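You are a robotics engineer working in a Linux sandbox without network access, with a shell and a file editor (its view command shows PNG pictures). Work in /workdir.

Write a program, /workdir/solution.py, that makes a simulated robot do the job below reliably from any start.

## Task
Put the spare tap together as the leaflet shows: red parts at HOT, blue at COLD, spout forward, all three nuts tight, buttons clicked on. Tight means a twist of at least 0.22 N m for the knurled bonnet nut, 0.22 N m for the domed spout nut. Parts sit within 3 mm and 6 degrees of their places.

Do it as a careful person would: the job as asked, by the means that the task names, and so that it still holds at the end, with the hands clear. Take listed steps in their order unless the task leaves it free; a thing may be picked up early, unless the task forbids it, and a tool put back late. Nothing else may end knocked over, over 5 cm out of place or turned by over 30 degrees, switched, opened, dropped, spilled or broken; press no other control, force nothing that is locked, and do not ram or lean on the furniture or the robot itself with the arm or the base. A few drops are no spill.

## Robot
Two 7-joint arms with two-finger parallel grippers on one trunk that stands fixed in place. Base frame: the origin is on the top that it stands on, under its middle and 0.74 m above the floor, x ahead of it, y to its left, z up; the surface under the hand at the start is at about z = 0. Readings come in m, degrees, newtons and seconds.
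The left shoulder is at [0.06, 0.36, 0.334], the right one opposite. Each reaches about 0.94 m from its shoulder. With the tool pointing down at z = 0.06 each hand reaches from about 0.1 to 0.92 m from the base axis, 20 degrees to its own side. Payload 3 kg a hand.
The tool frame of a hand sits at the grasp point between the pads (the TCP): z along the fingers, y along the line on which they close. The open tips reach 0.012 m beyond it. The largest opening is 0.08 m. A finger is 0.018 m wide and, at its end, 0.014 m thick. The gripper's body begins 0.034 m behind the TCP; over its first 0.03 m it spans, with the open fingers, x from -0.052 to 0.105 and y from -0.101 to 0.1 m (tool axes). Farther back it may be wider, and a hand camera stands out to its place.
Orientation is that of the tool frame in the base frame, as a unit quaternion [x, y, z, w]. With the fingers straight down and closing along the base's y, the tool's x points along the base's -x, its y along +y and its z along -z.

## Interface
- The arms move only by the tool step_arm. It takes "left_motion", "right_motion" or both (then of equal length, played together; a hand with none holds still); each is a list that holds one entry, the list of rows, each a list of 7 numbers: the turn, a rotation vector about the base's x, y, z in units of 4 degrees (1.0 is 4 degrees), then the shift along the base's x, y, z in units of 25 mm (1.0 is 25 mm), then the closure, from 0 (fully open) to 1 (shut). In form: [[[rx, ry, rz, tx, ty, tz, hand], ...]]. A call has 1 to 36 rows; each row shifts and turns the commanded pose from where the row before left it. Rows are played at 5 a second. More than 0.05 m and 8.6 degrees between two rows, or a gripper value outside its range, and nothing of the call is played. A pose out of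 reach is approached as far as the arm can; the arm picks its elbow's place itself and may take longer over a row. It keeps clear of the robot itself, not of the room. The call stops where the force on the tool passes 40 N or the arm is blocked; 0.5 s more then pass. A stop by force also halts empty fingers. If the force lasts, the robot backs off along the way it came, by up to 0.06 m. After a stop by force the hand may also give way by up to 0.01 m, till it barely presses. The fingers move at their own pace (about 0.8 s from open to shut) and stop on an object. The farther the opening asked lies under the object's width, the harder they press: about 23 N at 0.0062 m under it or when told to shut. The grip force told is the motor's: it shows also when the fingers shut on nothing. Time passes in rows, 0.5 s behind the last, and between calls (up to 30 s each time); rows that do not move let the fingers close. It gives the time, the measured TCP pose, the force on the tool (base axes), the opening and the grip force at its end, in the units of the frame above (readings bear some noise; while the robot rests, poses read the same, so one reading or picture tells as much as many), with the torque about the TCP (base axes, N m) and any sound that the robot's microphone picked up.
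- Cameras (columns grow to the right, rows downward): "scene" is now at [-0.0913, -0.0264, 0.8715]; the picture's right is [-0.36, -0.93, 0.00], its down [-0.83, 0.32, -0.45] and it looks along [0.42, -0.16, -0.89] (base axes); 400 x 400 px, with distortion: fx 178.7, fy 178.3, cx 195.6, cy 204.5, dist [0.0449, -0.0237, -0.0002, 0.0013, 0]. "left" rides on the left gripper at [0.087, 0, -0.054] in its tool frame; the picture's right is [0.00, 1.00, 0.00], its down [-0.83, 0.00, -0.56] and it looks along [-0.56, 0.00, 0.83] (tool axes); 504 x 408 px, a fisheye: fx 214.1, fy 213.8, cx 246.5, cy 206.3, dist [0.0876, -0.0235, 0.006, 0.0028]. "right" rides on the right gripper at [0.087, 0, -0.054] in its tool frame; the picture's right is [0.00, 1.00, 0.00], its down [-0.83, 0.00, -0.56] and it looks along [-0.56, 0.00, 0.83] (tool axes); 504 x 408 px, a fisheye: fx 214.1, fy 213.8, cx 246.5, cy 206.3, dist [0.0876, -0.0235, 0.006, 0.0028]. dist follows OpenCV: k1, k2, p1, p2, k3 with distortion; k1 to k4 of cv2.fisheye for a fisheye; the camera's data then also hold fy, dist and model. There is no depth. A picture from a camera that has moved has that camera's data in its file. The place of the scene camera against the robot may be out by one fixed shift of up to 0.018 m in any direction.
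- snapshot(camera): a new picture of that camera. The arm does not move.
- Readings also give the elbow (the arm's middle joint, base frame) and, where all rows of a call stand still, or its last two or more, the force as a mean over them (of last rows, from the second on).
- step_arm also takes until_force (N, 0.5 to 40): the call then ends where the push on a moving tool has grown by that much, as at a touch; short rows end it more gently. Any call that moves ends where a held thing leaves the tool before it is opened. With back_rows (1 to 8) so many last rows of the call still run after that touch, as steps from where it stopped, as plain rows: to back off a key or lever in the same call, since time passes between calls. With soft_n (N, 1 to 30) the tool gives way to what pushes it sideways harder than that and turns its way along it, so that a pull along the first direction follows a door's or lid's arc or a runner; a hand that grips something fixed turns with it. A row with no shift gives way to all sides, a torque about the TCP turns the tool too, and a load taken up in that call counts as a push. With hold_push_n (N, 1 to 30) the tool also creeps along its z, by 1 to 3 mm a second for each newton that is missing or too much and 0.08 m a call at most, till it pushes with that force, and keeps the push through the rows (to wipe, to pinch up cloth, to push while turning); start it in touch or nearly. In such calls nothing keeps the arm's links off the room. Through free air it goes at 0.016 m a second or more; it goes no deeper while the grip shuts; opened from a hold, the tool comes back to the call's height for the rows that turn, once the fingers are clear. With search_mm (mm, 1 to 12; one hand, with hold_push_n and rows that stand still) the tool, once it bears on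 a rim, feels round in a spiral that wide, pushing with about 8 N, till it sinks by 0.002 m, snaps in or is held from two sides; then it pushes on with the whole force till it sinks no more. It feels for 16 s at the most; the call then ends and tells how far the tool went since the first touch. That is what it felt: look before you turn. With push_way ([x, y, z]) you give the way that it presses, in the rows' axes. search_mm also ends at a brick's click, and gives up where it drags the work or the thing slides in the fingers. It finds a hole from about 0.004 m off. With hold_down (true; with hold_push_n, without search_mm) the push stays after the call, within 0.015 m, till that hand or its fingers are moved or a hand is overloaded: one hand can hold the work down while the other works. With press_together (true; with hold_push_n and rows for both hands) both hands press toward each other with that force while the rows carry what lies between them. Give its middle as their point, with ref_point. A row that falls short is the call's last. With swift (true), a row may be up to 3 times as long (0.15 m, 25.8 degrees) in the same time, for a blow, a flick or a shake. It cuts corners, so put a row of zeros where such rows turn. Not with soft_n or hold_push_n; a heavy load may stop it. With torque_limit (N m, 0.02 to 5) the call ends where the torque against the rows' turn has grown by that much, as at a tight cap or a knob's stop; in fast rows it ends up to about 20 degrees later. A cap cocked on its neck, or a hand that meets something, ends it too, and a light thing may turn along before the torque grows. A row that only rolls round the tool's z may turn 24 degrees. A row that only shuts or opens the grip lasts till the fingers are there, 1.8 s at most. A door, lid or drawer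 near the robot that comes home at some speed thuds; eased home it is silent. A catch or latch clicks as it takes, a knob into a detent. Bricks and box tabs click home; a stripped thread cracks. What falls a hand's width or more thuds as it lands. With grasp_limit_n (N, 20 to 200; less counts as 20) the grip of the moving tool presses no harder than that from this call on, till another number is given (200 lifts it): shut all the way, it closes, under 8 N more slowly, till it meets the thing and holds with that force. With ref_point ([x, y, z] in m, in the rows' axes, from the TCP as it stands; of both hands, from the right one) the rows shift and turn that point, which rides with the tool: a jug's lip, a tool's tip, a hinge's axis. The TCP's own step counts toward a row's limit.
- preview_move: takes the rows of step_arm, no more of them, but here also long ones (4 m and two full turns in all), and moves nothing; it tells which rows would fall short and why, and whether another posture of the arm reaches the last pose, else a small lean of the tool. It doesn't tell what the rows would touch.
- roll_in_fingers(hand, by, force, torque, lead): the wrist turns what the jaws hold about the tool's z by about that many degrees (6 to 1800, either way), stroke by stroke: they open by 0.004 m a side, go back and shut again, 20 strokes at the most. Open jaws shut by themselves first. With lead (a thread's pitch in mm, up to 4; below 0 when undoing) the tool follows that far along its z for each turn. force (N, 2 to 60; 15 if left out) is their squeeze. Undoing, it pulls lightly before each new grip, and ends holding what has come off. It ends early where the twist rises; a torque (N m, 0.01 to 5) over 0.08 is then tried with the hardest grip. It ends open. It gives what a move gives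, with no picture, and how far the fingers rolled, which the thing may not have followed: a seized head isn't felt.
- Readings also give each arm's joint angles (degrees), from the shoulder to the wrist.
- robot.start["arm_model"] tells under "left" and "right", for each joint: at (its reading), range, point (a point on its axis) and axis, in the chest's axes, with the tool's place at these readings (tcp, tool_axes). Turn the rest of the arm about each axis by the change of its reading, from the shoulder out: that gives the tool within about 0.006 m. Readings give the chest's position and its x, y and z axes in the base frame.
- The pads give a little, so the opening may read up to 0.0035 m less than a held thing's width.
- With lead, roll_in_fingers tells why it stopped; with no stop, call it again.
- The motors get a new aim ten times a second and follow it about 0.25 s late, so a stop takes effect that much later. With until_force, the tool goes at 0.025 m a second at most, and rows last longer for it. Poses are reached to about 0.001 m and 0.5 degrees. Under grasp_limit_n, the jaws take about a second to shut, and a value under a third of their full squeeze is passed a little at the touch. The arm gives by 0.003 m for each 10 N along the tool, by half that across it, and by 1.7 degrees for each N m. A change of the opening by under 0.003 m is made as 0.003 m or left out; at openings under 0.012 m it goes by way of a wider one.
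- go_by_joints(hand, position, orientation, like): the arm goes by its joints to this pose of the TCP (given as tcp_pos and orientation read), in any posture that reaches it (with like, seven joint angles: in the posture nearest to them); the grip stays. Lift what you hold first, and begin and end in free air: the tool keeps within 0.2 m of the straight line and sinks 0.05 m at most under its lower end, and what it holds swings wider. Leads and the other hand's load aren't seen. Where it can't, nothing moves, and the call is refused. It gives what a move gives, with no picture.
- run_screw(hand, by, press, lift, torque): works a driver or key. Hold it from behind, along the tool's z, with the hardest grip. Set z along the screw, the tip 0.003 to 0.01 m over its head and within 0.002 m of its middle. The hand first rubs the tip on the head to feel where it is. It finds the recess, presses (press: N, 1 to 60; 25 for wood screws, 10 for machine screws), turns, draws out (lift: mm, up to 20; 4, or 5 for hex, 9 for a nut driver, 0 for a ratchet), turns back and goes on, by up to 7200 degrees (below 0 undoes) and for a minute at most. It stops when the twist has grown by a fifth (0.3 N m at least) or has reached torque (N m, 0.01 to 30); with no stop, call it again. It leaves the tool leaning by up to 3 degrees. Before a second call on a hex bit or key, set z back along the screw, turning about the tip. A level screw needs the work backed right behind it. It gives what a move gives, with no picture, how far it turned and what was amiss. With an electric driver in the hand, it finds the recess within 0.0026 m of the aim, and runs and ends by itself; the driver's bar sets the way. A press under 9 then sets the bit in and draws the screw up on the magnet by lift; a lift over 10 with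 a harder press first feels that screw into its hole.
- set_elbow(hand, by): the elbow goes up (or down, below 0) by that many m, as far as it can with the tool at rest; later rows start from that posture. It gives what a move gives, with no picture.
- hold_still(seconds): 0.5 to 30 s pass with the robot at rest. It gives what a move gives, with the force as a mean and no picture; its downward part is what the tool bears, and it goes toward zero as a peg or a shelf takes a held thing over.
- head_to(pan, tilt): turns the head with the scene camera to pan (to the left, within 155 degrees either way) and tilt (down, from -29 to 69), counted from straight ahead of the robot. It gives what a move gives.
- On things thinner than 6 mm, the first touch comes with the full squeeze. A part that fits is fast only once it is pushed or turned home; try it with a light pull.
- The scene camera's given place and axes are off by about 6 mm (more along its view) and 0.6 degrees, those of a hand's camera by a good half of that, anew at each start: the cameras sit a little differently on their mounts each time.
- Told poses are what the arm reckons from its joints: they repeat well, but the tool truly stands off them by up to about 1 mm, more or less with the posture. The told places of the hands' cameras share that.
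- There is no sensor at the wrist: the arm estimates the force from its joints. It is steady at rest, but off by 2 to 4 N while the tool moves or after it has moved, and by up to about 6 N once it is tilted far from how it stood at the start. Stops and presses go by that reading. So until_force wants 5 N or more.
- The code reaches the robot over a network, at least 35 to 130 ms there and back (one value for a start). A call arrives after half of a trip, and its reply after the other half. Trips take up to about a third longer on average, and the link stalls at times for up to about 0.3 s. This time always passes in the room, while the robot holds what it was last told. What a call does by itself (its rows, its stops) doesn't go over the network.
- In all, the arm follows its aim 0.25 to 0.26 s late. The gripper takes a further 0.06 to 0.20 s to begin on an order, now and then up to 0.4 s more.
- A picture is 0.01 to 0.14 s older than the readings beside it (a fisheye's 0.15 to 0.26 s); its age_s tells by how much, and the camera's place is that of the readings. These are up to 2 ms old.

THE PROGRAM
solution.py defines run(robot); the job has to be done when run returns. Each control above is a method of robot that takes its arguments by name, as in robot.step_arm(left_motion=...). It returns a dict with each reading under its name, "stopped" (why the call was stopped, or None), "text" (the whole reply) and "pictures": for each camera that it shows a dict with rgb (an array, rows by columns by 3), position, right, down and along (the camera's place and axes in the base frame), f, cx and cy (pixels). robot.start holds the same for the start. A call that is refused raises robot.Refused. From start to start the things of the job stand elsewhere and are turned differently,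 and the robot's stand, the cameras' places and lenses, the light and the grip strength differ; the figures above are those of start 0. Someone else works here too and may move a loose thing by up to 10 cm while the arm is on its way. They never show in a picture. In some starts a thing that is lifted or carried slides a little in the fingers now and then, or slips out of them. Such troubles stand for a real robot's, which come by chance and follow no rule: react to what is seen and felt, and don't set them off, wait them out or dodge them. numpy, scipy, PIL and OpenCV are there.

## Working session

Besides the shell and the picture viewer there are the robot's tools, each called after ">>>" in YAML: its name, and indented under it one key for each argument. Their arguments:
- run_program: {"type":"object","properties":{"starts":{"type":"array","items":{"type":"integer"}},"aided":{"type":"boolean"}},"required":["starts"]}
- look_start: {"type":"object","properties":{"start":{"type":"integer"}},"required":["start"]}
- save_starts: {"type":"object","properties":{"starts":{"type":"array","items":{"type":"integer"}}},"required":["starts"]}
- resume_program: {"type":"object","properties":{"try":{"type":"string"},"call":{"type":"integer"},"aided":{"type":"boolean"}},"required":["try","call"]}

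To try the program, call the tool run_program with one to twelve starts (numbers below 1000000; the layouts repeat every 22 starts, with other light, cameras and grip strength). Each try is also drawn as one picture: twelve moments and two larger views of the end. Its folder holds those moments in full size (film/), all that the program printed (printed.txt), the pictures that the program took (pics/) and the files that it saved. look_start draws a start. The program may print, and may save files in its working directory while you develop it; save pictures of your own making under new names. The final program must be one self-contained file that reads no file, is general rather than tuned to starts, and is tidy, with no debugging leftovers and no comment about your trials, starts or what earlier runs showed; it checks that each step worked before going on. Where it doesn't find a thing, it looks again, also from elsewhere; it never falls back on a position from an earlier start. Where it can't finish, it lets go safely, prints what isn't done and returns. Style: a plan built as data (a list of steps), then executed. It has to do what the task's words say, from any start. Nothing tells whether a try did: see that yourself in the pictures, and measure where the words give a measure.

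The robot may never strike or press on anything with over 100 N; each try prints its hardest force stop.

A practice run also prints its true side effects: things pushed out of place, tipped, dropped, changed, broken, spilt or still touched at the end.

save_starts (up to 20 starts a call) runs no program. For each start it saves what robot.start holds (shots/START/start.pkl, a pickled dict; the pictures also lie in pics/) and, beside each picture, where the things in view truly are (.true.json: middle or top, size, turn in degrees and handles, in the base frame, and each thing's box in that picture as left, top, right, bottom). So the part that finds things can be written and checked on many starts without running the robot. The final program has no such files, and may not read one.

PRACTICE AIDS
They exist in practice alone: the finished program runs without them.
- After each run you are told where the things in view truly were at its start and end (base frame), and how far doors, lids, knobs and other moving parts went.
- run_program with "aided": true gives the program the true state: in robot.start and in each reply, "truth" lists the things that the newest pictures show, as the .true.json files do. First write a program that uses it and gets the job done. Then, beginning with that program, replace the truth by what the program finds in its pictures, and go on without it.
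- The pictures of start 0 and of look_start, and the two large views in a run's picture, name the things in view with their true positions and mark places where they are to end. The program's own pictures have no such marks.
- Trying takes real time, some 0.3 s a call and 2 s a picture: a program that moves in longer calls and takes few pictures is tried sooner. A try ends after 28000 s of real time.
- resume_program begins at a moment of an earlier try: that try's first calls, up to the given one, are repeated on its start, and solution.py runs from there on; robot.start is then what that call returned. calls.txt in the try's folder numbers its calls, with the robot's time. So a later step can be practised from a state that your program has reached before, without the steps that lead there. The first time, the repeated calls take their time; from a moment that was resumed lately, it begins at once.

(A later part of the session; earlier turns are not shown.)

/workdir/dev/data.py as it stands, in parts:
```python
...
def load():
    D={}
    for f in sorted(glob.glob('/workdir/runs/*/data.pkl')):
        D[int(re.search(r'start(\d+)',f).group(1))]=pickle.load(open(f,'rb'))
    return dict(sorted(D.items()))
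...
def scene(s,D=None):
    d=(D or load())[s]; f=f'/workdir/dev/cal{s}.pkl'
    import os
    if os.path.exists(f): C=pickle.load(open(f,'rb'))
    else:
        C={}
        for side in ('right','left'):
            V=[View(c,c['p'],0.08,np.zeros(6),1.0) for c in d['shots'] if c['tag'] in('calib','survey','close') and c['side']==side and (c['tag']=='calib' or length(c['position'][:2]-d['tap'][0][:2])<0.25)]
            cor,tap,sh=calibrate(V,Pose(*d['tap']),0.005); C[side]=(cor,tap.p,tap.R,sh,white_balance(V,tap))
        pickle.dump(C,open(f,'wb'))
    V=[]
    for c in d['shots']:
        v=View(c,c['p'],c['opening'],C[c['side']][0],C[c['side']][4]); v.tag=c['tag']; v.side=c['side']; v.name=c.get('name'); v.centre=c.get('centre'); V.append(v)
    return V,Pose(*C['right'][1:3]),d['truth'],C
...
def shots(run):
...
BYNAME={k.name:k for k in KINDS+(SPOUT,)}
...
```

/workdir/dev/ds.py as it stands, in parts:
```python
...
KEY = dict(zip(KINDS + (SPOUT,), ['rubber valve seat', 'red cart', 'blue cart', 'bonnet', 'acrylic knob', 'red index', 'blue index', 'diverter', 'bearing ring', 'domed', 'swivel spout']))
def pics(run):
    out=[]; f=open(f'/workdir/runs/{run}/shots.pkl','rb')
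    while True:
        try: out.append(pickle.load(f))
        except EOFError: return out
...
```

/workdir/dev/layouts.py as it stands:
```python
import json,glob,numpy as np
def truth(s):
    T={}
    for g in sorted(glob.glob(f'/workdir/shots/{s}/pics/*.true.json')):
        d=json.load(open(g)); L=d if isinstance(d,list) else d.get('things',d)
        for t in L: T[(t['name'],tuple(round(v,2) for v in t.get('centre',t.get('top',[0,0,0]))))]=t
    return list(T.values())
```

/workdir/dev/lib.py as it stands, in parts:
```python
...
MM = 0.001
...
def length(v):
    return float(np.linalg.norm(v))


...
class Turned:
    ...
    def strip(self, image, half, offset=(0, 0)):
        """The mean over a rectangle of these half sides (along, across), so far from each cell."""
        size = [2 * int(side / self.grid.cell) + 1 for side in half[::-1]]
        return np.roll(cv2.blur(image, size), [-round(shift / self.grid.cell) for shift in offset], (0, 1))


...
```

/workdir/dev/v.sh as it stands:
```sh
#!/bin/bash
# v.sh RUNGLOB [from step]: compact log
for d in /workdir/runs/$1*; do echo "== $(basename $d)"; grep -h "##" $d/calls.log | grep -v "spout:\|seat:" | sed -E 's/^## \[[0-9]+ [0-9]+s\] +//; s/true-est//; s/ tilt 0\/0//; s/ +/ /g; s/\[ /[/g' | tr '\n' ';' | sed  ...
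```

```bash
cd /workdir; cat > dev/u.sh <<'P'
#!/bin/bash
# compact log, repeats dropped
/workdir/dev/v.sh "$@" | sed -E 's/held [^;]*;//g; s/moved \[[^]]*\] //g; s/ @ [^;]*>([a-z_<>]+>[a-z_]+>[a-z_]+);/ @\1;/g' | python3 -c "
import sys,re
for l in sys.stdin:
    out=[];seen={}
    for p in l.strip().split(';'):
        p=re.sub(r'(-?\d\d+)\.\d?',r'\1',p)
        if p.startswith('TROUBLE'):
            seen[p]=seen.get(p,0)+1
            if seen[p]>1: continue
        if p.startswith('scan') and out and out[-1].startswith('scan'): out[-1]=re.sub(r'\+\d+$','',out[-1])+'+%d'%(int((re.findall(r'\+(\d+)$',out[-1]) or [0])[0])+1); continue
        out.append(p)
    print(';'.join(out))
"
P
chmod +x dev/u.sh; dev/u.sh 049_start44 | cut -c1-1300; dev/u.sh 049_start58 | cut -c1-1300 | head -5
```

```text
== 049_start44
tap [440 -200 0. ] 0.02 [array([1.7, -0.5, 6.6, -10, 7.4, -0.5]), array([3.5, -2.4, -6.7, -7.4, 0.1, 0.3])];
0 knob;close knob [338 -109] right lean21 0.81 [-2.5 -1.1 2.6] tilt 0/180;c8 unsuited;set aside knob [352 -616 26];scan [360 -604 24];examined knob 0.91 [360 -604 24] -> None;scan [269 -477 22]+3;close spout [238 -549] right lean21 0.64 [-0.4 0.2 0.4] tilt 16/15 yaw 159/161;c11 unsuited;scan [360 -620 54];set aside spout [281 -627 4.1];scan [268 -476 22]+3;examined knob 0.36 [207 -429 22] -> None;scan [379 -377 22];examined knob 0.49 [379 -377 22] -> None;scan [96 -442 0.];TROUBLE a knob is nowhere to be seen @invert>fetch>find;Trouble: a knob is nowhere to be seen @ invert:2685 > fetch:2117 > find:2092;
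1 bonnet nut;close bonnet nut [390 72] right lean0 0.97 [-0.2 0.5 0. ];DROP [374 -87 159 ];scan [377 -89 145];traced bonnet nut [379 -90 138] [] truly [(array([137, 41, 8.]), 0), (array([182, -122, 8.]), 0)] ;scan [440 -98 68]+3;examined bonnet nut 0.34 [619 35 16] -> None;scan [359 -623 22];examined bonnet nut 0.38 [335 -590 16] -> None;scan [44 52 0.];examined bonnet nut 0.74 [181 -121 7. ] -> 0.80 [-0.2 0.3 0. ];close bonnet nut [182 -122] right lean15 0.89 [-2. -0. 0.];c8 unsuited;set aside bonnet nut [377 35 0. ];close bonnet nut [377 35] right lean0 0.96 [0.7 0.7 0. ];TROUBLE the right arm was stopped: stopped in row 5 (right hand): the  th @take>move>follow;scan [375 34 46];traced bonnet nut [375 34 39] [(0.95, array([369, 33, 6.]), False)] truly [(array([137, 41, 8.]), 0), (array([370, 34, 8.]), 0)] ;examined bonnet nut 0.95 [369 33 7. ] -> 0.87 [0.1 -0.1 0. ];close bonnet nut [369 34] right lean0 0.96 [0.4 -0.1 0. ];RESULT [0.4 -0.1 -1. ];set aside bonnet nut [376 36 0.];
2 domed nut;close domed nut [508 99] right lean0 0.67 [0.3 -0.5 -0. ];DROP [319 -0.9 124 ];scan [318 -1.8 119];traced domed nut [314 -3.6 109 ] [(0.91, array([322, -49, 10]), False)] truly [(array([322, -48, 13]), 0)] ;examined domed nut 0.91 [322 -48 10] -> 0.83 [-0.2 0.9 -0. ];close domed nut [322 -48] right lean0 0.85 [1.1 0.4 -0. ];RESULT [0.1 -0.6 -0. ];set aside domed nut [424 99 0. ];
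3 red button;close red button [346 -222] right lean10 0.59 [-1. 0.6 0. ];DROP [364 -104 165];scan [362 -102 155];traced red button [361 -102 151 ] [(0.93, array([360, -98, 4.]), False)] truly [(array([360, -97, 5.]), 0)] ;examined red button 0.93 [360 -97 4.6] -> 0.88 [0.2 0.7 0. ];close red button [359 -97] right lean10 0.75 [1.3 0.2 0. ];RESULT [0.3 -0.8 -0. ];set aside red button [329 -27 0. ];
4 rubber seat;close rubber seat [202 -261] right lean40 0.78 [-0. -0.1 0. ];c9 unsuited;set aside rubber seat [328 -172 0.];close rubber seat [328 -172] right lean0 0.91 [0.1 -0.3 0. ];DROP [292 116 123];scan [292 116 110];examined rubber seat 0.37 [357 21 8.7] -> None;scan [429 271 5.3];examined rubber seat 0.43 [429 271 5.3] -> None;traced rubber seat [292 116 105] [(0.89, array([273, 95, 8.]), True), (0.4, array([498, -501, 5.]), False), (0.37, array([304, 131, 8.]), True), (0.55, array([383, 341, 8.]), True), (0.24, array([376, -495, 5.]), False), (0.24, array([484, -496, 5.]), False), (0.22, array([148, 63, 5.]), False)] truly [(array([482, -47, 6.]), 0)] ;examined rubber seat 0.89 [273 95 8.7] -> 0.87 [0.4 0.2 0.3] tilt 90/90;close rubber seat [271 90 ] right lean25 0.78 [-0.3 -0.4 0.3] tilt 90/90;c16 SHOVE unsuited;scan [293 75 8.7];examined rubber seat 0.90 [297 84 5.3] -> 0.78 [0. 0.4 0.3] tilt 90/90;close rubber seat [296 88] right lean27 0.75 [0.2 -1.1 0.3] tilt 90/90;c15 unsuited;set aside rubber seat [377 164 2.2];examined rubber seat 0.78 [376 164 7.2] -> 0.86 [-0.7 -0.1 0. ];close rubber seat [377 165] right lean0 0.86 [-0.7 -0.6 0. ];RESULT [0.3 -0.6 1. ];set aside rubber seat [375 164 0. ];
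5 bearing ring;close bearing ring [334 -320] right lean10 0.97 [0. -0.2 0. ];DROP [316 76 115];scan [317 75 105];traced bearing ring [318 74 101] [(0.98, array([315, 78, 3.]), False)] truly [(array([315, 79, 4.]), 0), (array([274, -253, 4.]), 0)] ;examined bearing ring 0.98 [315 78 3.5] -> 0.91 [-0.1 -0. 0. ];close bearing ring [315 79 ] right lean0 0.97 [-0.9 -0.1 0. ];RESULT [0.1 -0.1 -0. ];set aside bearing ring [328 -92 0.];
6 red cartridge;close red cartridge [293 118] right lean0 0.93 [0.8 0.7 0. ];DROP [371 -113 125];scan [381 -127 98];traced red cartridge [387 -136 79] [(0.88, array([284, -125, 10]), True)] truly [(array([282, -118, 10]), 100)] ;examined red cartridge 0.88 [284 -124 10] -> 0.64 [-0.1 -0.9 0.7] tilt 100/100;close red cartridge [291 -145 ] left lean15 0.86 [0.1 -0.8 0.7] tilt 100/100;c47 SHOVE unsuited;scan [303 -195 10];examined red cartridge 0.89 [287 -151 10] -> 0.84 [-0.3 -0. -0.3] tilt 100/100;close red cartridge [286 -172] right lean0 0.82 [-0.6 0.6 -0.3] tilt 100/100;c20 SHOVE unsuited;scan [287 -225 10];examined red cartridge 0.43 [287 -217 10] -> 0.85 [0.4 0.3 -0.3] tilt 100/100;close red cartridge [286 -243] left lean21 0.72 [0.9 2.9 -0.3] tilt 100/100;c14 unsuited;set aside red cartridge [269 68 1.6];examined red cartridge 0.85 [264 68 23] -> 0.91 [-0.2 0.1 0. ];close red cartridge [269 67] right lean0 0.93 [0.1 0.1 0. ];RESULT [-0.9 0.1 0. ];set aside red cartridge [264 68 0.];
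7 diverter;close diverter [309 27] right lean0 0.86 [0.1 0.7 0. ];DROP [327 -4.5 169];scan [333 -8.6 147];traced diverter [337 -11 134] [(0.93, array([351, -31, 7.]), True)] truly [(array([352, -32, 7.]), 90)] ;examined diverter 0.93 [351 -30 7.2] -> 0.92 [-0.9 0. -0.2] tilt 90/90;close diverter [343 -18 ] right lean15 0.80 [-0.3 -0. -0.2] tilt 90/90;c17 SHOVE unsuited;scan [331 41 7.2];examined diverter 0.92 [326 17 7.2] -> 0.91 [0. -0.5 -0.2] tilt 90/90;close diverter [313 9.9] right lean15 0.88 [-1.7 -0.8 -0.2] tilt 90/90;c17 unsuited;set aside diverter [315 182 1.9];examined diverter 0.91 [312 180 15] -> 0.81 [0.4 0.2 0. ];close diverter [315 181] right lean0 0.84 [0.4 0.8 0. ];RESULT [-0.6 -0.2 -1. ];set aside diverter [312 180 0. ];
8 knob;scan [359 -623 22]+4;examined knob 0.86 [330 -587 22] -> 0.57 [1.6 0.8 0.6] tilt 90/90;close knob [335 -573] right lean0 0.50 [1.5 -0.9 0.6] tilt 90/90;c8 SHOVE unsuited;scan [299 -585 22];examined knob 0.84 [306 -589 22] -> 0.78 [-0.1 0.1 -0.4] tilt 90/90;close knob [309 -574] right lean21 0.52 [0.2 0.3 -0.4] tilt 90/90;c15 unsuited;set aside knob [376 -687 4.9];examined knob 0.78 [376 -684 19] -> 0.71 [0.1 0.5 0. ];close knob [377 -690] right lean0 0.89 [0.9 0.1 0. ];DROP [297 -102 168 ];scan [297 -106 157];traced knob [296 -112 144] [(0.89, array([282, -197, 14]), False)] truly [(array([283, -197, 16]), 180), (array([472, 9., 16]), 0)] ;examined knob 0.89 [282 -196 15 ] -> 0.49 [1.1 -0. 0. ] tilt 180/0;close knob [281 -197 ] right lean10 0.78 [0.9 0.9 0. ] tilt 180/0;RESULT [0.9 0.9 0. ] tilt 180/0;set aside knob [329 -172 0. ];

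== 049_start58
tap [440 -300 -0. ] -0.05 [array([-2.4, -0.5, 2.7, -4.7, 3.1, -2.4]), array([-1.7, 2.3, -0.8, -0.1, -1.9, 0.9])];
0 knob;scan [437 -82 15 ];close knob [436 -82] right lean27 0.60 [2.7 1.9 2.6] tilt 0/180;c7 unsuited;TROUBLE the right arm was stopped: stopped in row 5 (right hand): the  th @take>move>follow;Trouble: the right arm was stopped: stopped in row 5 (right hand): the  the commanded pose is now the measured one @ invert:2685 > fetch:2122 > take:1864 > move:1199 > follow:1195;scan [434 -83 54];traced knob [434 -83 69] [(0.81, array([438, -76, 14]), False)] truly [(array([60, -171, 16]), 0), (array([438, -75, 16]), 0)] ;
1 bonnet nut;close bonnet nut [321 -26] right lean0 0.97 [0.5 0.5 0. ];DROP [300 -161 120];scan [296 -167 107];traced bonnet nut [295 -169 101] [(0.77, array([210, -255, 16]), True)] truly [(array([247, -41, 8.]), 0), (array([210, -255, 18]), 90)] ;examined bonnet nut 0.77 [210 -254 16] -> 0.73 [-1.2 0.2 1.2] tilt 90/90;close bonnet nut [209 -247] left lean15 0.55 [-0. 4.7 1.2] tilt 90/90;c25 SHOVE unsuited;scan [262 -311 16];examined bonnet nut 0.70 [255 -301 16] -> 0.68 [-0.4 0.7 0.2] tilt 90/90;close bonnet nut [251 -295] right lean35 0.75 [0. 0.1 0.2] tilt 90/90;c21 SHOVE unsuited;scan [283 -292 16];examined bonnet nut 0.64 [282 -293 16] -> 0.69 [-0.2 0.6 0.2] tilt 90/90;close bonnet nut [278 -289] left lean0 0.67 [-0.8 -0.2 0.2] tilt 90/90;c26 SHOVE unsuited;scan [283 -323 16];examined bonnet nut 0.53 [285 -320 16] -> 0.72 [-0.4 0.3 0.2] tilt 90/90;close bonnet nut [277 -315] left lean0 0.56 [-0.8 -1.4 0.2] tilt 90/90;c30 SHOVE unsuited;scan [238 -295 16];TROUBLE the left arm finds no clear way back @<genexpr>>try_go>park;TROUBLE the left arm fell short of its aim @recover>withdraw>move;FAILED;
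2 domed nut;TROUBLE the left arm finds no clear way back @come_down>try_go>park;Trouble: the left arm finds no clear way back @ drop:2677 > fetch:2122 > take:1858 > come_down:1835 > try_go:1464 > park:1456;TROUBLE the left arm fell short of its aim @recover>withdraw>move;
```

```bash
cd /workdir; dev/u.sh 049_start52 | sed -E 's/close [a-z ]+\[/cl [/g; s/examined [a-z ]+ ([01])/ex \1/g; s/set aside [a-z ]+\[/aside [/g' | cut -c1-800 | tail -n +3;  dev/u.sh 049_start53 | sed -E 's/close [a-z ]+\[/cl [/g; s/examined [a-z ]+ ([01])/ex \1/g; s/set aside [a-z ]+\[/aside [/g' | cut -c1-900 | tail -n +3 | head -8
```

```text
0 knob;cl [289 225] right lean27 0.79 [-1.2 -3.6 2.6] tilt 0/180;c7 unsuited;aside [312 -557 25];ex 0.94 [312 -572 23] -> 0.54 [0.5 2.4 0.6] tilt 90/90;cl [311 -554] right lean51 0.66 [0.7 -0.5 0.6] tilt 90/90;c7 unsuited;aside [310 -573 2. ];ex 0.54 [311 -572 16] -> 0.55 [-0.1 -0.3 0. ] tilt 180/0;cl [308 -574] right lean0 0.44 [0.9 0. 0. ] tilt 180/0;aside [312 -572 0.];ex 0.55 [312 -572 15] -> 0.55 [0.7 -0.6 0. ] tilt 180/0;cl [313 -571] right lean0 0.67 [1.6 -0.5 0. ] tilt 180/0;aside [343 -652 0. ];scan [343 -652 15 ];ex 0.55 [343 -652 15 ] -> 0.84 no truth;ex 0.84 [345 -652 15 ] -> 0.54 no truth;cl [345 -651] right lean27 0.59 no truth;c6 unsuited;aside [251 -627 25];ex 0.54 [264 -620 23] -> 0.54 [0.1 -0.2 0.6] tilt 90/90;cl [246 -630] right lean51 None;scan [259 -623 22]+4;cl [394 -
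1 bonnet nut;cl [320 15] right lean0 0.95 [0.4 -0.1 0. ];DROP [297 59 112];scan [302 55 99];traced bonnet nut [304 53 93] [(0.93, array([340, 19, 6.]), False)] truly [(array([340, 20, 8.]), 0), (array([318, 131, 8.]), 0)] ;ex 0.93 [340 19 7. ] -> 0.89 [-0.1 0.5 0. ];cl [340 19] right lean0 0.95 [0.7 -0. 0. ];RESULT [-0.3 -0. -0. ];aside [328 36 0.];
2 domed nut;cl [407 72] right lean0 0.82 [0.2 -0.3 -0. ];DROP [343 -64 117];scan [345 -64 112];traced domed nut [349 -64 102] [(0.94, array([345, -71, 10]), False)] truly [(array([346, -70, 13]), 0)] ;ex 0.94 [345 -70 10] -> 0.92 [0.2 0.1 -0. ];cl [345 -70] right lean0 0.84 [0. -0.2 -0. ];RESULT [0. -0.2 -0. ];aside [392 84 0. ];
3 red button;cl [265 -259] right lean30 0.90 [0.2 1. 0. ];DROP [358 8.2 169];scan [357 6.9 157];traced red button [357 7. 153 ] [(0.92, array([336, 10, 4.]), False)] truly [(array([336, 10, 5.]), 180)] ;ex 0.92 [336 10 4.6] -> 0.62 [0.2 -1.1 0.8] tilt 180/180;cl [335 11] right lean9 0.80 [0.3 -0.9 0.8] tilt 180/180;c24 unsuited;aside [169 -8.7 11];ex 0.62 [168 -12 9.1] -> 0.83 [1. 0.6 0.8] tilt 180/180;cl [159 -23] right lean45 0.69 [1.1 1.6 0.8] tilt 180/180;c15 unsuited;aside [172 -12 10];ex 0.83 [168 -12 9.2] -> 0.60 [0.7 -0.4 0.4] tilt 90/90;cl [175 -7.4] right lean15 0.44 [0.5 0.5 0.4] tilt 90/90;c21 SHOVE unsuited;scan [207 56 8.6];ex 0.90 [188 7.7 8.6] -> 0.68 [1.1 0.6 0.4] tilt 90/90;cl [192 7.4] right lean15 0.61 [2.3 -0.5 0.4] tilt 90/90;c18 SHOVE unsuited;scan [211 51 8.6];ex 0.
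4 rubber seat;cl [501 -313] right lean0 0.91 [-0.7 -0. 0. ];DROP [354 -91 151];scan [355 -96 139];ex 0.38 [444 -168 58] -> None;ex 0.30 [523 -154 5.3] -> 0.52 [-179 16 3. ] tilt 90/0;traced rubber seat [356 -98 134] [(0.52, array([529, -158, 5.]), False), (0.31, array([325, 153, 5.]), False), (0.34, array([428, 321, 5.]), False), (0.24, array([544, -515, 5.]), False), (0.24, array([501, -443, 5.]), False)] truly [(array([350, -141, 9.]), 90), (array([196, -295, 6.]), 0)] ;TROUBLE no arm finds a way to the rubber seat @fetch>take>come_down;FAILED;
5 bearing ring;cl [177 -74] right lean0 0.97 [0.1 -0. 0. ];DROP [330 22 127];scan [330 17 119];traced bearing ring [331 15 116] [(0.95, array([306, -49, 3.]), False), (0.94, array([351, -125, 3.]), False)] truly [(array([349, -136, 4.]), 0), (array([307, -48, 4.]), 180)] ;ex 0.95 [306 -48 3.5] -> 0.87 [0.3 0.7 0. ] tilt 180/0;cl [351 -124] right lean10 None;scan [351 -124 3.5];ex 0.98 [349 -137 3.5] -> 0.90 [-1.1 0.9 0. ];ex 0.94 [307 -48 3.5] -> 0.89 [0.4 0.7 0. ] tilt 180/0;cl [350 -136] right lean15 0.80 [-1.5 0.3 0. ];RESULT [-1.5 0.3 -0. ];aside [424 -524 0.];
6 red cartridge;cl [102 108] right lean10 0.83 [-0.6 0.3 0. ];DROP [340 -84 123];scan [337 -85 90];traced red cartridge [336 -86 68] [(0.91, array([279, -121, 10]), True)] truly [(array([273, -124, 10]), 100)] ;ex 0.91 [279 -120 10] -> 0.87 [-0.4 0.5 0.7] tilt 100/100;cl [298 -109] left lean27 0.86 [-3.3 -3.2 0.7] tilt 100/100;TROUBLE the hand met something over the red cartridge @fetch>take>come_down;cl [301 -106 ] right lean15 0.86 [0.8 -0.3 0.7] tilt 100/100;c12 SHOVE unsuited;scan [350 -100 10];ex 0.88 [328 -107 10] -> None;scan [440 -48 83]+2;ex 0.68 [328 -107 10] -> None;scan [440 149 21]+2;ex 0.70 [318 -120 22] -> None;scan [194 -98 0.];ex 0.88 [328 -107 10] ->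 None;ex 0.88 [328 -108 10] -> None;scan [204 -300 0.];ex 0.35 [321 -119 10] -> 0.54 [0.3 1.4 -0.3] tilt 100/100;cl [342 -90
7 diverter;cl [195 -135] right lean20 0.79 [-0.5 0.9 0. ];DROP [338 37 142];scan [335 29 118]+1;ex 0.35 [491 108 7.2] -> None;traced diverter [333 25 105] [(0.8, array([317, 17, 14]), False)] truly [(array([313, 9., 13]), 131)] ;ex 0.80 [317 17 14] -> None;scan [440 -48 75]+2;ex 0.84 [312 17 7.2] -> None;ex 0.41 [322 -356 7.2] -> None;ex 0.32 [303 -82 14] -> None;scan [440 149 21]+1;ex 0.37 [318 16 14] -> None;scan [216 262 0.]+1;ex 0.51 [382 -452 7.2] -> None;ex 0.55 [315 10 7.2] -> None;ex 0.31 [385 -448 7.2] -> None;scan [246 116 0.];ex 0.43 [316 17 14] -> None;scan [405 240 7.2];ex 0.35 [405 240 7.2] -> None;scan [252 -248 0.];TROUBLE a diverter is nowhere to be seen @report>fetch>find;scan [440 -48 75]+2;ex 0.80 [311 13 7.2] -> None;ex 0.38 [337 -356 7.2] -> None;ex 0.35 [498 108 7.2]
8 knob;scan [440 149 21]+3;ex 0.79 [262 -622 22] -> None;ex 0.46 [378 -460 22] -> None;scan [-40 -780 0.]+1;TROUBLE a knob is nowhere to be seen @drop>fetch>find;Trouble: a knob is nowhere to be seen @ drop:2677 > fetch:2117 > find:2092;

0 knob;cl [395 -22] right lean27 0.61 [-1.8 2.1 2.6] tilt 0/180;c7 unsuited;aside [251 -627 25];ex 0.89 [264 -620 23] -> 0.67 [-1.4 -1. 0.6] tilt 90/90;cl [248 -626 ] right lean51 0.33 [0.3 -1.5 0.6] tilt 90/90;c6 unsuited;aside [262 -620 2. ];ex 0.67 [264 -620 16] -> 0.52 [1.1 0.7 0. ] tilt 180/0;cl [263 -621] right lean0 0.83 [1.8 0.5 0. ] tilt 180/0;aside [264 -620 0.];ex 0.52 [264 -620 15] -> 0.53 no truth;cl [265 -619] right lean0 0.79 no truth;aside [344 -652 0.];ex 0.53 [344 -652 15] -> 0.58 no truth;ex 0.58 [345 -652 15 ] -> 0.51 no truth;cl [345 -653] right lean27 0.73 no truth;c6 unsuited;aside [336 -728 25];ex 0.51 [344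 -716 23] -> 0.73 [-0.1 0.4 0.6] tilt 90/90;cl [330 -732] right lean51 0.58 [1.4 0. 0.6] tilt 90/90;c6 unsuited;aside [406 -603 2. ];ex 0.73 [408 -604 16] -> 0.72 [-0.3 0.2 0. ];cl [403 -601] right lean0 0.88 [0.1 0.7 0. ];RESULT [1.1 0.7 0. ];aside [408 -604 0.
1 bonnet nut;cl [327 11] right lean0 0.96 [-0.3 0.9 0. ];DROP [255 11 137];scan [249 6.7 125];traced bonnet nut [246 4.6 119] [] truly [(array([45, -46, 17]), 90), (array([262, 37, 8.]), 0)] ;scan [390 -148 68]+3;ex 0.47 [560 11 16] -> None;scan [322 -441 48]+3;cl [394 -451] right lean18 1.11 [0.6 0.6 -0.8] yaw -98/262;c7 unsuited;scan [392 -652 21];aside [433 -720 3.1];scan [321 -441 48];ex 0.74 [45 -45 16] -> 0.53 [2.4 -8.9 9. ] tilt 90/0;TROUBLE no arm finds a way to the bonnet nut @fetch>take>come_down;FAILED;
2 domed nut;cl [303 -73] right lean0 0.85 [0.3 0.3 -0. ];DROP [336 73 126];scan [337 70 122];traced domed nut [340 64 113] [(0.83, array([391, -45, 18]), True)] truly [(array([390, -42, 19]), 90)] ;ex 0.83 [391 -44 19 ] -> 0.77 [0.3 -0.2 0. ] tilt 90/90;cl [395 -53] right lean51 0.75 [0.2 -0.3 0. ] tilt 90/90;c8 unsuited;aside [374 -12 2.8];ex 0.77 [376 -12 13] -> 0.79 [-0.9 -0.1 -0. ];cl [373 -11] right lean0 0.84 [-0.9 -0.5 -0. ];RESULT [-0.9 -0.5 -0. ];aside [376 -12 0.];
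3 red button;cl [237 -322] left lean15 0.72 [-0.2 0.2 0. ];c15 unsuited;aside [280 -76 0.];cl [280 -76] right lean0 0.88 [0.4 0.6 0. ];DROP [308 -19 126];scan [310 -19 117 ];traced red button [311 -19 112] [(0.94, array([313, -18, 4.]), False), (0.33, array([339, -142, 4.]), False)] truly [(array([312, -18, 5.]), 0)] ;ex 0.94 [313 -17 4.6] -> 0.94 [-0.6 -0.2 0. ];cl [312 -17] right lean0 0.89 [-0.7 -0.2 0. ];RESULT [-0.7 -0.2 -1. ];aside [296 -28 0.];
4 rubber seat;cl [449 56 ] right lean0 0.90 [-0.5 0.3 0. ];DROP [311 -59 121];scan [315 -63 110];traced rubber seat [317 -65 105] [(0.73, array([302, -168, 5.]), False), (0.28, array([186, -547, 5.]), False), (0.27, array([421, -470, 5.]), False), (0.27, array([494, -614, 5.]), False)] truly [(array([303, -167, 10]), 50), (array([309, -184, 6.]), 0)] ;scan [302 -167 5.3];ex 0.73 [302 -167 5.3] -> None;ex 0.77 [303 -167 5.3] -> None;ex 0.61 [398 -12 8.7] -> None;ex 0.40 [412 -253 58] -> None;scan [186 -546 5.3]+1;ex 0.38 [383 -449 8.7] -> 0.54 [-63 260 -2.7] tilt 0/90;cl [370 -449] right lean15 0.46 [-66 261 -2.7] tilt 0/90;c82 SHOVE unsuited;scan [446 -465 8.7];ex 0.69 [412 -464 8.7] -> None;ex 0.44 [378 -448 8.7] -> 0.54 [-70 264 -2.7] tilt 0/90;TROUBLE no arm finds a way to the rubber seat @fetch>take>come_down;FAILED;
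5 bearing ring;cl [89 -207] left lean15 0.93 [-0.1 0.6 0. ];c10 unsuited;aside [280 -108 0.];cl [280 -108] right lean0 0.97 [-0.5 -0.5 0. ];DROP [337 -27 148];scan [336 -29 139];traced bearing ring [336 -29 135] [(0.93, array([338, -9., 3.]), False)] truly [(array([60, -110, 4.]), 0), (array([338, -8., 4.]), 180)] ;ex 0.93 [338 -8.1 3.5] -> 0.85 [-0.2 0.1 0. ] tilt 180/0;cl [338 -8.1] right lean0 0.87 [-0.1 -0.1 0. ] tilt 180/0;RESULT [-0.1 0.9 -0. ] tilt 180/0;aside [280 -92 0.];
6 red cartridge;cl [160 17] right lean0 0.93 [0.3 0.2 0. ];DROP [279 -11 124];scan [287 -22 96 ];traced red cartridge [293 -30 76 ] [(0.87, array([200, 27, 10]), True)] truly [(array([198, 22, 10]), 100)] ;ex 0.87 [200 28 10] -> 0.71 [-0.2 0.5 0.7] tilt 100/100;TROUBLE the right arm finds no clear way back @come_down>try_go>park;TROUBLE the right arm fell short of its aim @recover>withdraw>move;FAILED;
7 diverter;TROUBLE the right arm finds no clear way back @come_down>try_go>park;Trouble: the right arm finds no clear way back @ drop:2677 > fetch:2122 > take:1858 > come_down:1835 > try_go:1464 > park:1456;TROUBLE the right arm fell short of its aim @recover>withdraw>move;
```

```bash
cd /workdir; for r in 049_start58 049_start53; do grep -B7 -A6 -m1 "no clear way back" runs/$r/calls.log | cut -c1-330 | grep -v set_elbow; done
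```

```text
407 692 come_down l 10 rz-0 dz-40.0 c0.00 {'until_force': 8} [ 266.5 -305.9   13.6] F [ 1.2 -1.2  0. ] Tz0.22 op80.0 gf0  
## [407 692s]   c30 SHOVE unsuited
408 695  l 13 rz0 dz0.0 c0.00 {'until_force': 12} [ 223.7 -281.1   14.4] F [ 0.7 -0.5  1.3] Tz0.15 op80.0 gf0  
409 696  l 2 rz0 dz0.0 c0.00  [ 225.4 -282.1   14. ] F [-0.6 -0.6  0.8] Tz0.15 op80.0 gf0  
410 698  l 6 rz0 dz50.0 c0.00  [ 225.1 -282.3   63.9] F [-0.6 -0.4 -1.5] Tz0.04 op80.0 gf0  
## [410 698s]   scan [ 238.9 -295.2   16.8]
411 preview_move {} ['left hand would fall short: row 2, 3 (row 2: the arm would meet the other arm; short by 0.05 m and 0.0 degrees; another posture of the arm reaches the last pose)']
## [411 698s] TROUBLE the left arm finds no clear way back @ shove>look_for>scan>peek><genexpr>>try_go>park
412 699  l 3 rz0 dz0.0 c0.00  [ 225.1 -282.3   63.8] F [-0.5 -0.5 -1.4] Tz0.02 op80.0 gf0  
413 700  l 6 rz0 dz50.0 c0.00  [ 225.1 -282.5   73.8] F [ 0.4  0.4 -1.4] Tz0.05 op80.0 gf0  
## [413 700s] TROUBLE the left arm fell short of its aim @ _run_module_as_main>_run_code>recover>withdraw>move
414 701  l 3 rz0 dz0.0 c0.00  [ 225.  -282.5   73.7] F [ 0.5  0.4 -1.5] Tz0.05 op80.0 gf0  
415 702  l 6 rz0 dz50.0 c0.00  [ 225.  -282.5   73.7] F [ 0.4  0.2 -1.5] Tz0.07 op80.0 gf0  
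## [415 702s] TROUBLE the left arm fell short of its aim @ _run_module_as_main>_run_code>recover>withdraw>move
1499 preview_move {} ['right hand would fall short: row 1, 2, 3, 4, 5, 6, 7, 8, 9, 10, 11, 12, 13, 14, 15, 16, 17 (row 1: the arm would meet the other arm; short by 0.039 m and 0.0 degrees; another posture of the arm reache']
1500 preview_move {} ['right hand would fall short: row 1, 2, 3, 4 (row 1: the arm would meet the other arm; short by 0.014 m and 0.0 degrees; another posture of the arm reaches the last pose)']
1501 preview_move {} ['right hand would fall short: row 1, 2, 3, 4, 5 (row 1: the arm would meet the other arm; short by 0.039 m and 0.0 degrees; another posture of the arm reaches the last pose)']
1502 preview_move {} ['right hand would fall short: row 1, 2, 3, 4 (row 1: the arm would meet the other arm; short by 0.039 m and 0.0 degrees; another posture of the arm reaches the last pose)']
1503 preview_move {} ['right hand would fall short: row 1, 2, 3 (row 1: the arm would meet the other arm; short by 0.014 m and 0.0 degrees; another posture of the arm reaches the last pose)']
1504 preview_move {} ['right hand would fall short: row 1, 2, 3 (row 1: the arm would meet the other arm; short by 0.014 m and 0.0 degrees; another posture of the arm reaches the last pose)']
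1505 preview_move {} ['right hand would fall short: row 1, 2 (row 1: the arm would meet the other arm; short by 0.014 m and 0.0 degrees; another posture of the arm reaches the last pose)']
## [1505 2286s] TROUBLE the right arm finds no clear way back @ report>fetch>shove>come_down>try_go>park
1506 2310  l 3 rz0 dz0.0 c0.00  [239.6 671.9 359.8] F [3.6 1.4 0. ] Tz0.21 op80.0 gf0  
1507 2311  r 3 rz0 dz0.0 c0.00  [180.1  59.9  93.6] F [-1.5 -0.7 -1.3] Tz0.02 op80.0 gf0  
1508 2312  r 6 rz0 dz50.0 c0.00  [180.   60.  104.4] F [-0.1 -1.3 -0.9] Tz-0.24 op80.0 gf0  
## [1508 2312s] TROUBLE the right arm fell short of its aim @ _run_module_as_main>_run_code>recover>withdraw>move
1509 2313  l 3 rz0 dz0.0 c0.00  [239.6 671.9 359.8] F [3.7 1.3 0. ] Tz0.21 op80.0 gf0  
1510 2314  r 3 rz0 dz0.0 c0.00  [180.   60.  104.3] F [ 0.  -1.4 -1. ] Tz-0.24 op80.0 gf0  
```

```bash
cd /workdir/dev; export OMP_NUM_THREADS=1 OPENBLAS_NUM_THREADS=1; cat > t82.py <<'P'
# collect the examine groups with their truth
from data import *
from ds import KEY
G=[]
for d in sorted(glob.glob('/workdir/runs/04[6-9]*')):
    f=open(d+'/shots.pkl','rb'); S=[]
    while True:
        try: c=pickle.load(f)
        except EOFError: break
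        S.append(c)
    done=[]
    for l in open(d+'/calls.log'):
        m=re.match(r'## \[(\d+) \d+s\]\s+examined ([a-z ]+) ([\d.]+) \[([^]]*)\] -> (\S+)',l)
        if not m: continue
        n=int(m[1]); p=np.array(m[4].split(),float)*MM; kind=BYNAME[m[2]]
        V=[c for c in S if c['tag']=='examine' and c['n']<=n and c['n']>n-70 and (abs(length((c['position']-p)[:2])-.1)<.012 or abs(length((c['position']-p)[:2])-.02)<.008) and c['position'][2]<p[2]+.22]
        V=list({tuple((c['position']*100).round()):c for c in V}.values())
        T=[t for c in S if abs(c['n']-n)<40 and c['n']<=n for t in c['truth'] if KEY[kind] in t['name'] and length((t['centre']-p)[:2])<.045]
        t=T[-1] if T else None
        key=(kind.name,tuple((p[:2]*50).round()),t and (t['tilt']//30,tuple(np.round(t['centre'],2))))
        if key in done: continue
        done.append(key); G.append(dict(run=d.split('/')[-1],n=n,kind=kind.name,p=p,scan=float(m[3]),res=m[5],t=t,V=V))
pickle.dump(G,open('/tmp/exam.pkl','wb'))
print(len(G))
for g in G:
    if g['res']=='None' or not g['t'] or len(g['V'])<3: print(g['run'][2:].replace('_start','/'),g['kind'][-6:],(g['p']*1000).round().astype(int),g['scan'],g['res'],len(g['V']),g['t'] and (((g['t']['centre']-g['p'])*1000).round().astype(int),g['t']['tilt']))
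P
python t82.py | awk '/None$/ && $(NF-2)=="None" {n++; s=s" "$(NF-3); next} {print} END{print n, "junk rejected, scan scores", s}'
```

```text
114
6/2 et nut [ 430 -125   67] 0.48 None 5 (array([10, 27, -7]), 0)
8/28 knob [412 111  22] 0.67 None 5 (array([  1, -19,   1]), 90)
9/44 knob [ 360 -604   24] 0.91 None 5 (array([-22,   8,  -1]), 90)
9/52 knob [ 344 -652   15] 0.55 0.84 6 None
9/52 r seat [ 524 -155    5] 0.3 0.52 3 None
9/52 tridge [ 328 -107   11] 0.88 None 5 (array([-4, -5, -2]), 100)
9/52 tridge [ 318 -120   22] 0.7 None 5 (array([  6,   8, -13]), 100)
9/52 verter [317  17  14] 0.8 None 5 (array([-4, -8, -1]), 131)
9/52 verter [315  10   7] 0.55 None 5 (array([-2, -1,  6]), 131)
9/52 verter [247 308  14] 0.29 0.57 4 None
9/52 verter [324 356  14] 0.32 0.51 2 None
9/52 verter [486 108   7] 0.35 0.35 4 None
9/53 knob [ 344 -652   15] 0.53 0.58 7 None
9/53 et nut [ 46 -45  17] 0.74 0.53 2 (array([-1, -1,  0]), 90)
9/53 r seat [ 302 -167    5] 0.73 None 5 (array([  7, -17,   1]), 0)
9/53 r seat [ 384 -449    9] 0.38 0.54 4 None
37 junk rejected, scan scores  0.36 0.49 0.34 0.38 0.37 0.43 0.37 0.49 0.27 0.31 0.24 0.34 0.48 0.64 0.38 0.35 0.41 0.32 0.51 0.31 0.35 0.38 0.39 0.63 0.32 0.65 0.49 0.31 0.43 0.53 0.4 0.51 0.38 0.47 0.61 0.4 0.69
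```

```bash
cd /workdir; ls; wc -l src/*; ls runs | tail -8
```

```text
dev
pics
runs
shots
solution.py
src
start0
    99 src/a_head.py
   266 src/b_view.py
   201 src/b_wfit.py
    61 src/c_tap.py
    66 src/c_tz_room.py
   170 src/d_parts.py
    72 src/d_tumbled.py
   119 src/e_spout.py
   175 src/g_arm.py
   173 src/h_bench.py
   171 src/i_scout.py
   557 src/j_handle.py
   387 src/k_fit.py
    28 src/l_plan.py
    12 src/m_run.py
  2557 total
048_start27
048_start28
048_start35
048_start37
049_start44
049_start52
049_start53
049_start58
```

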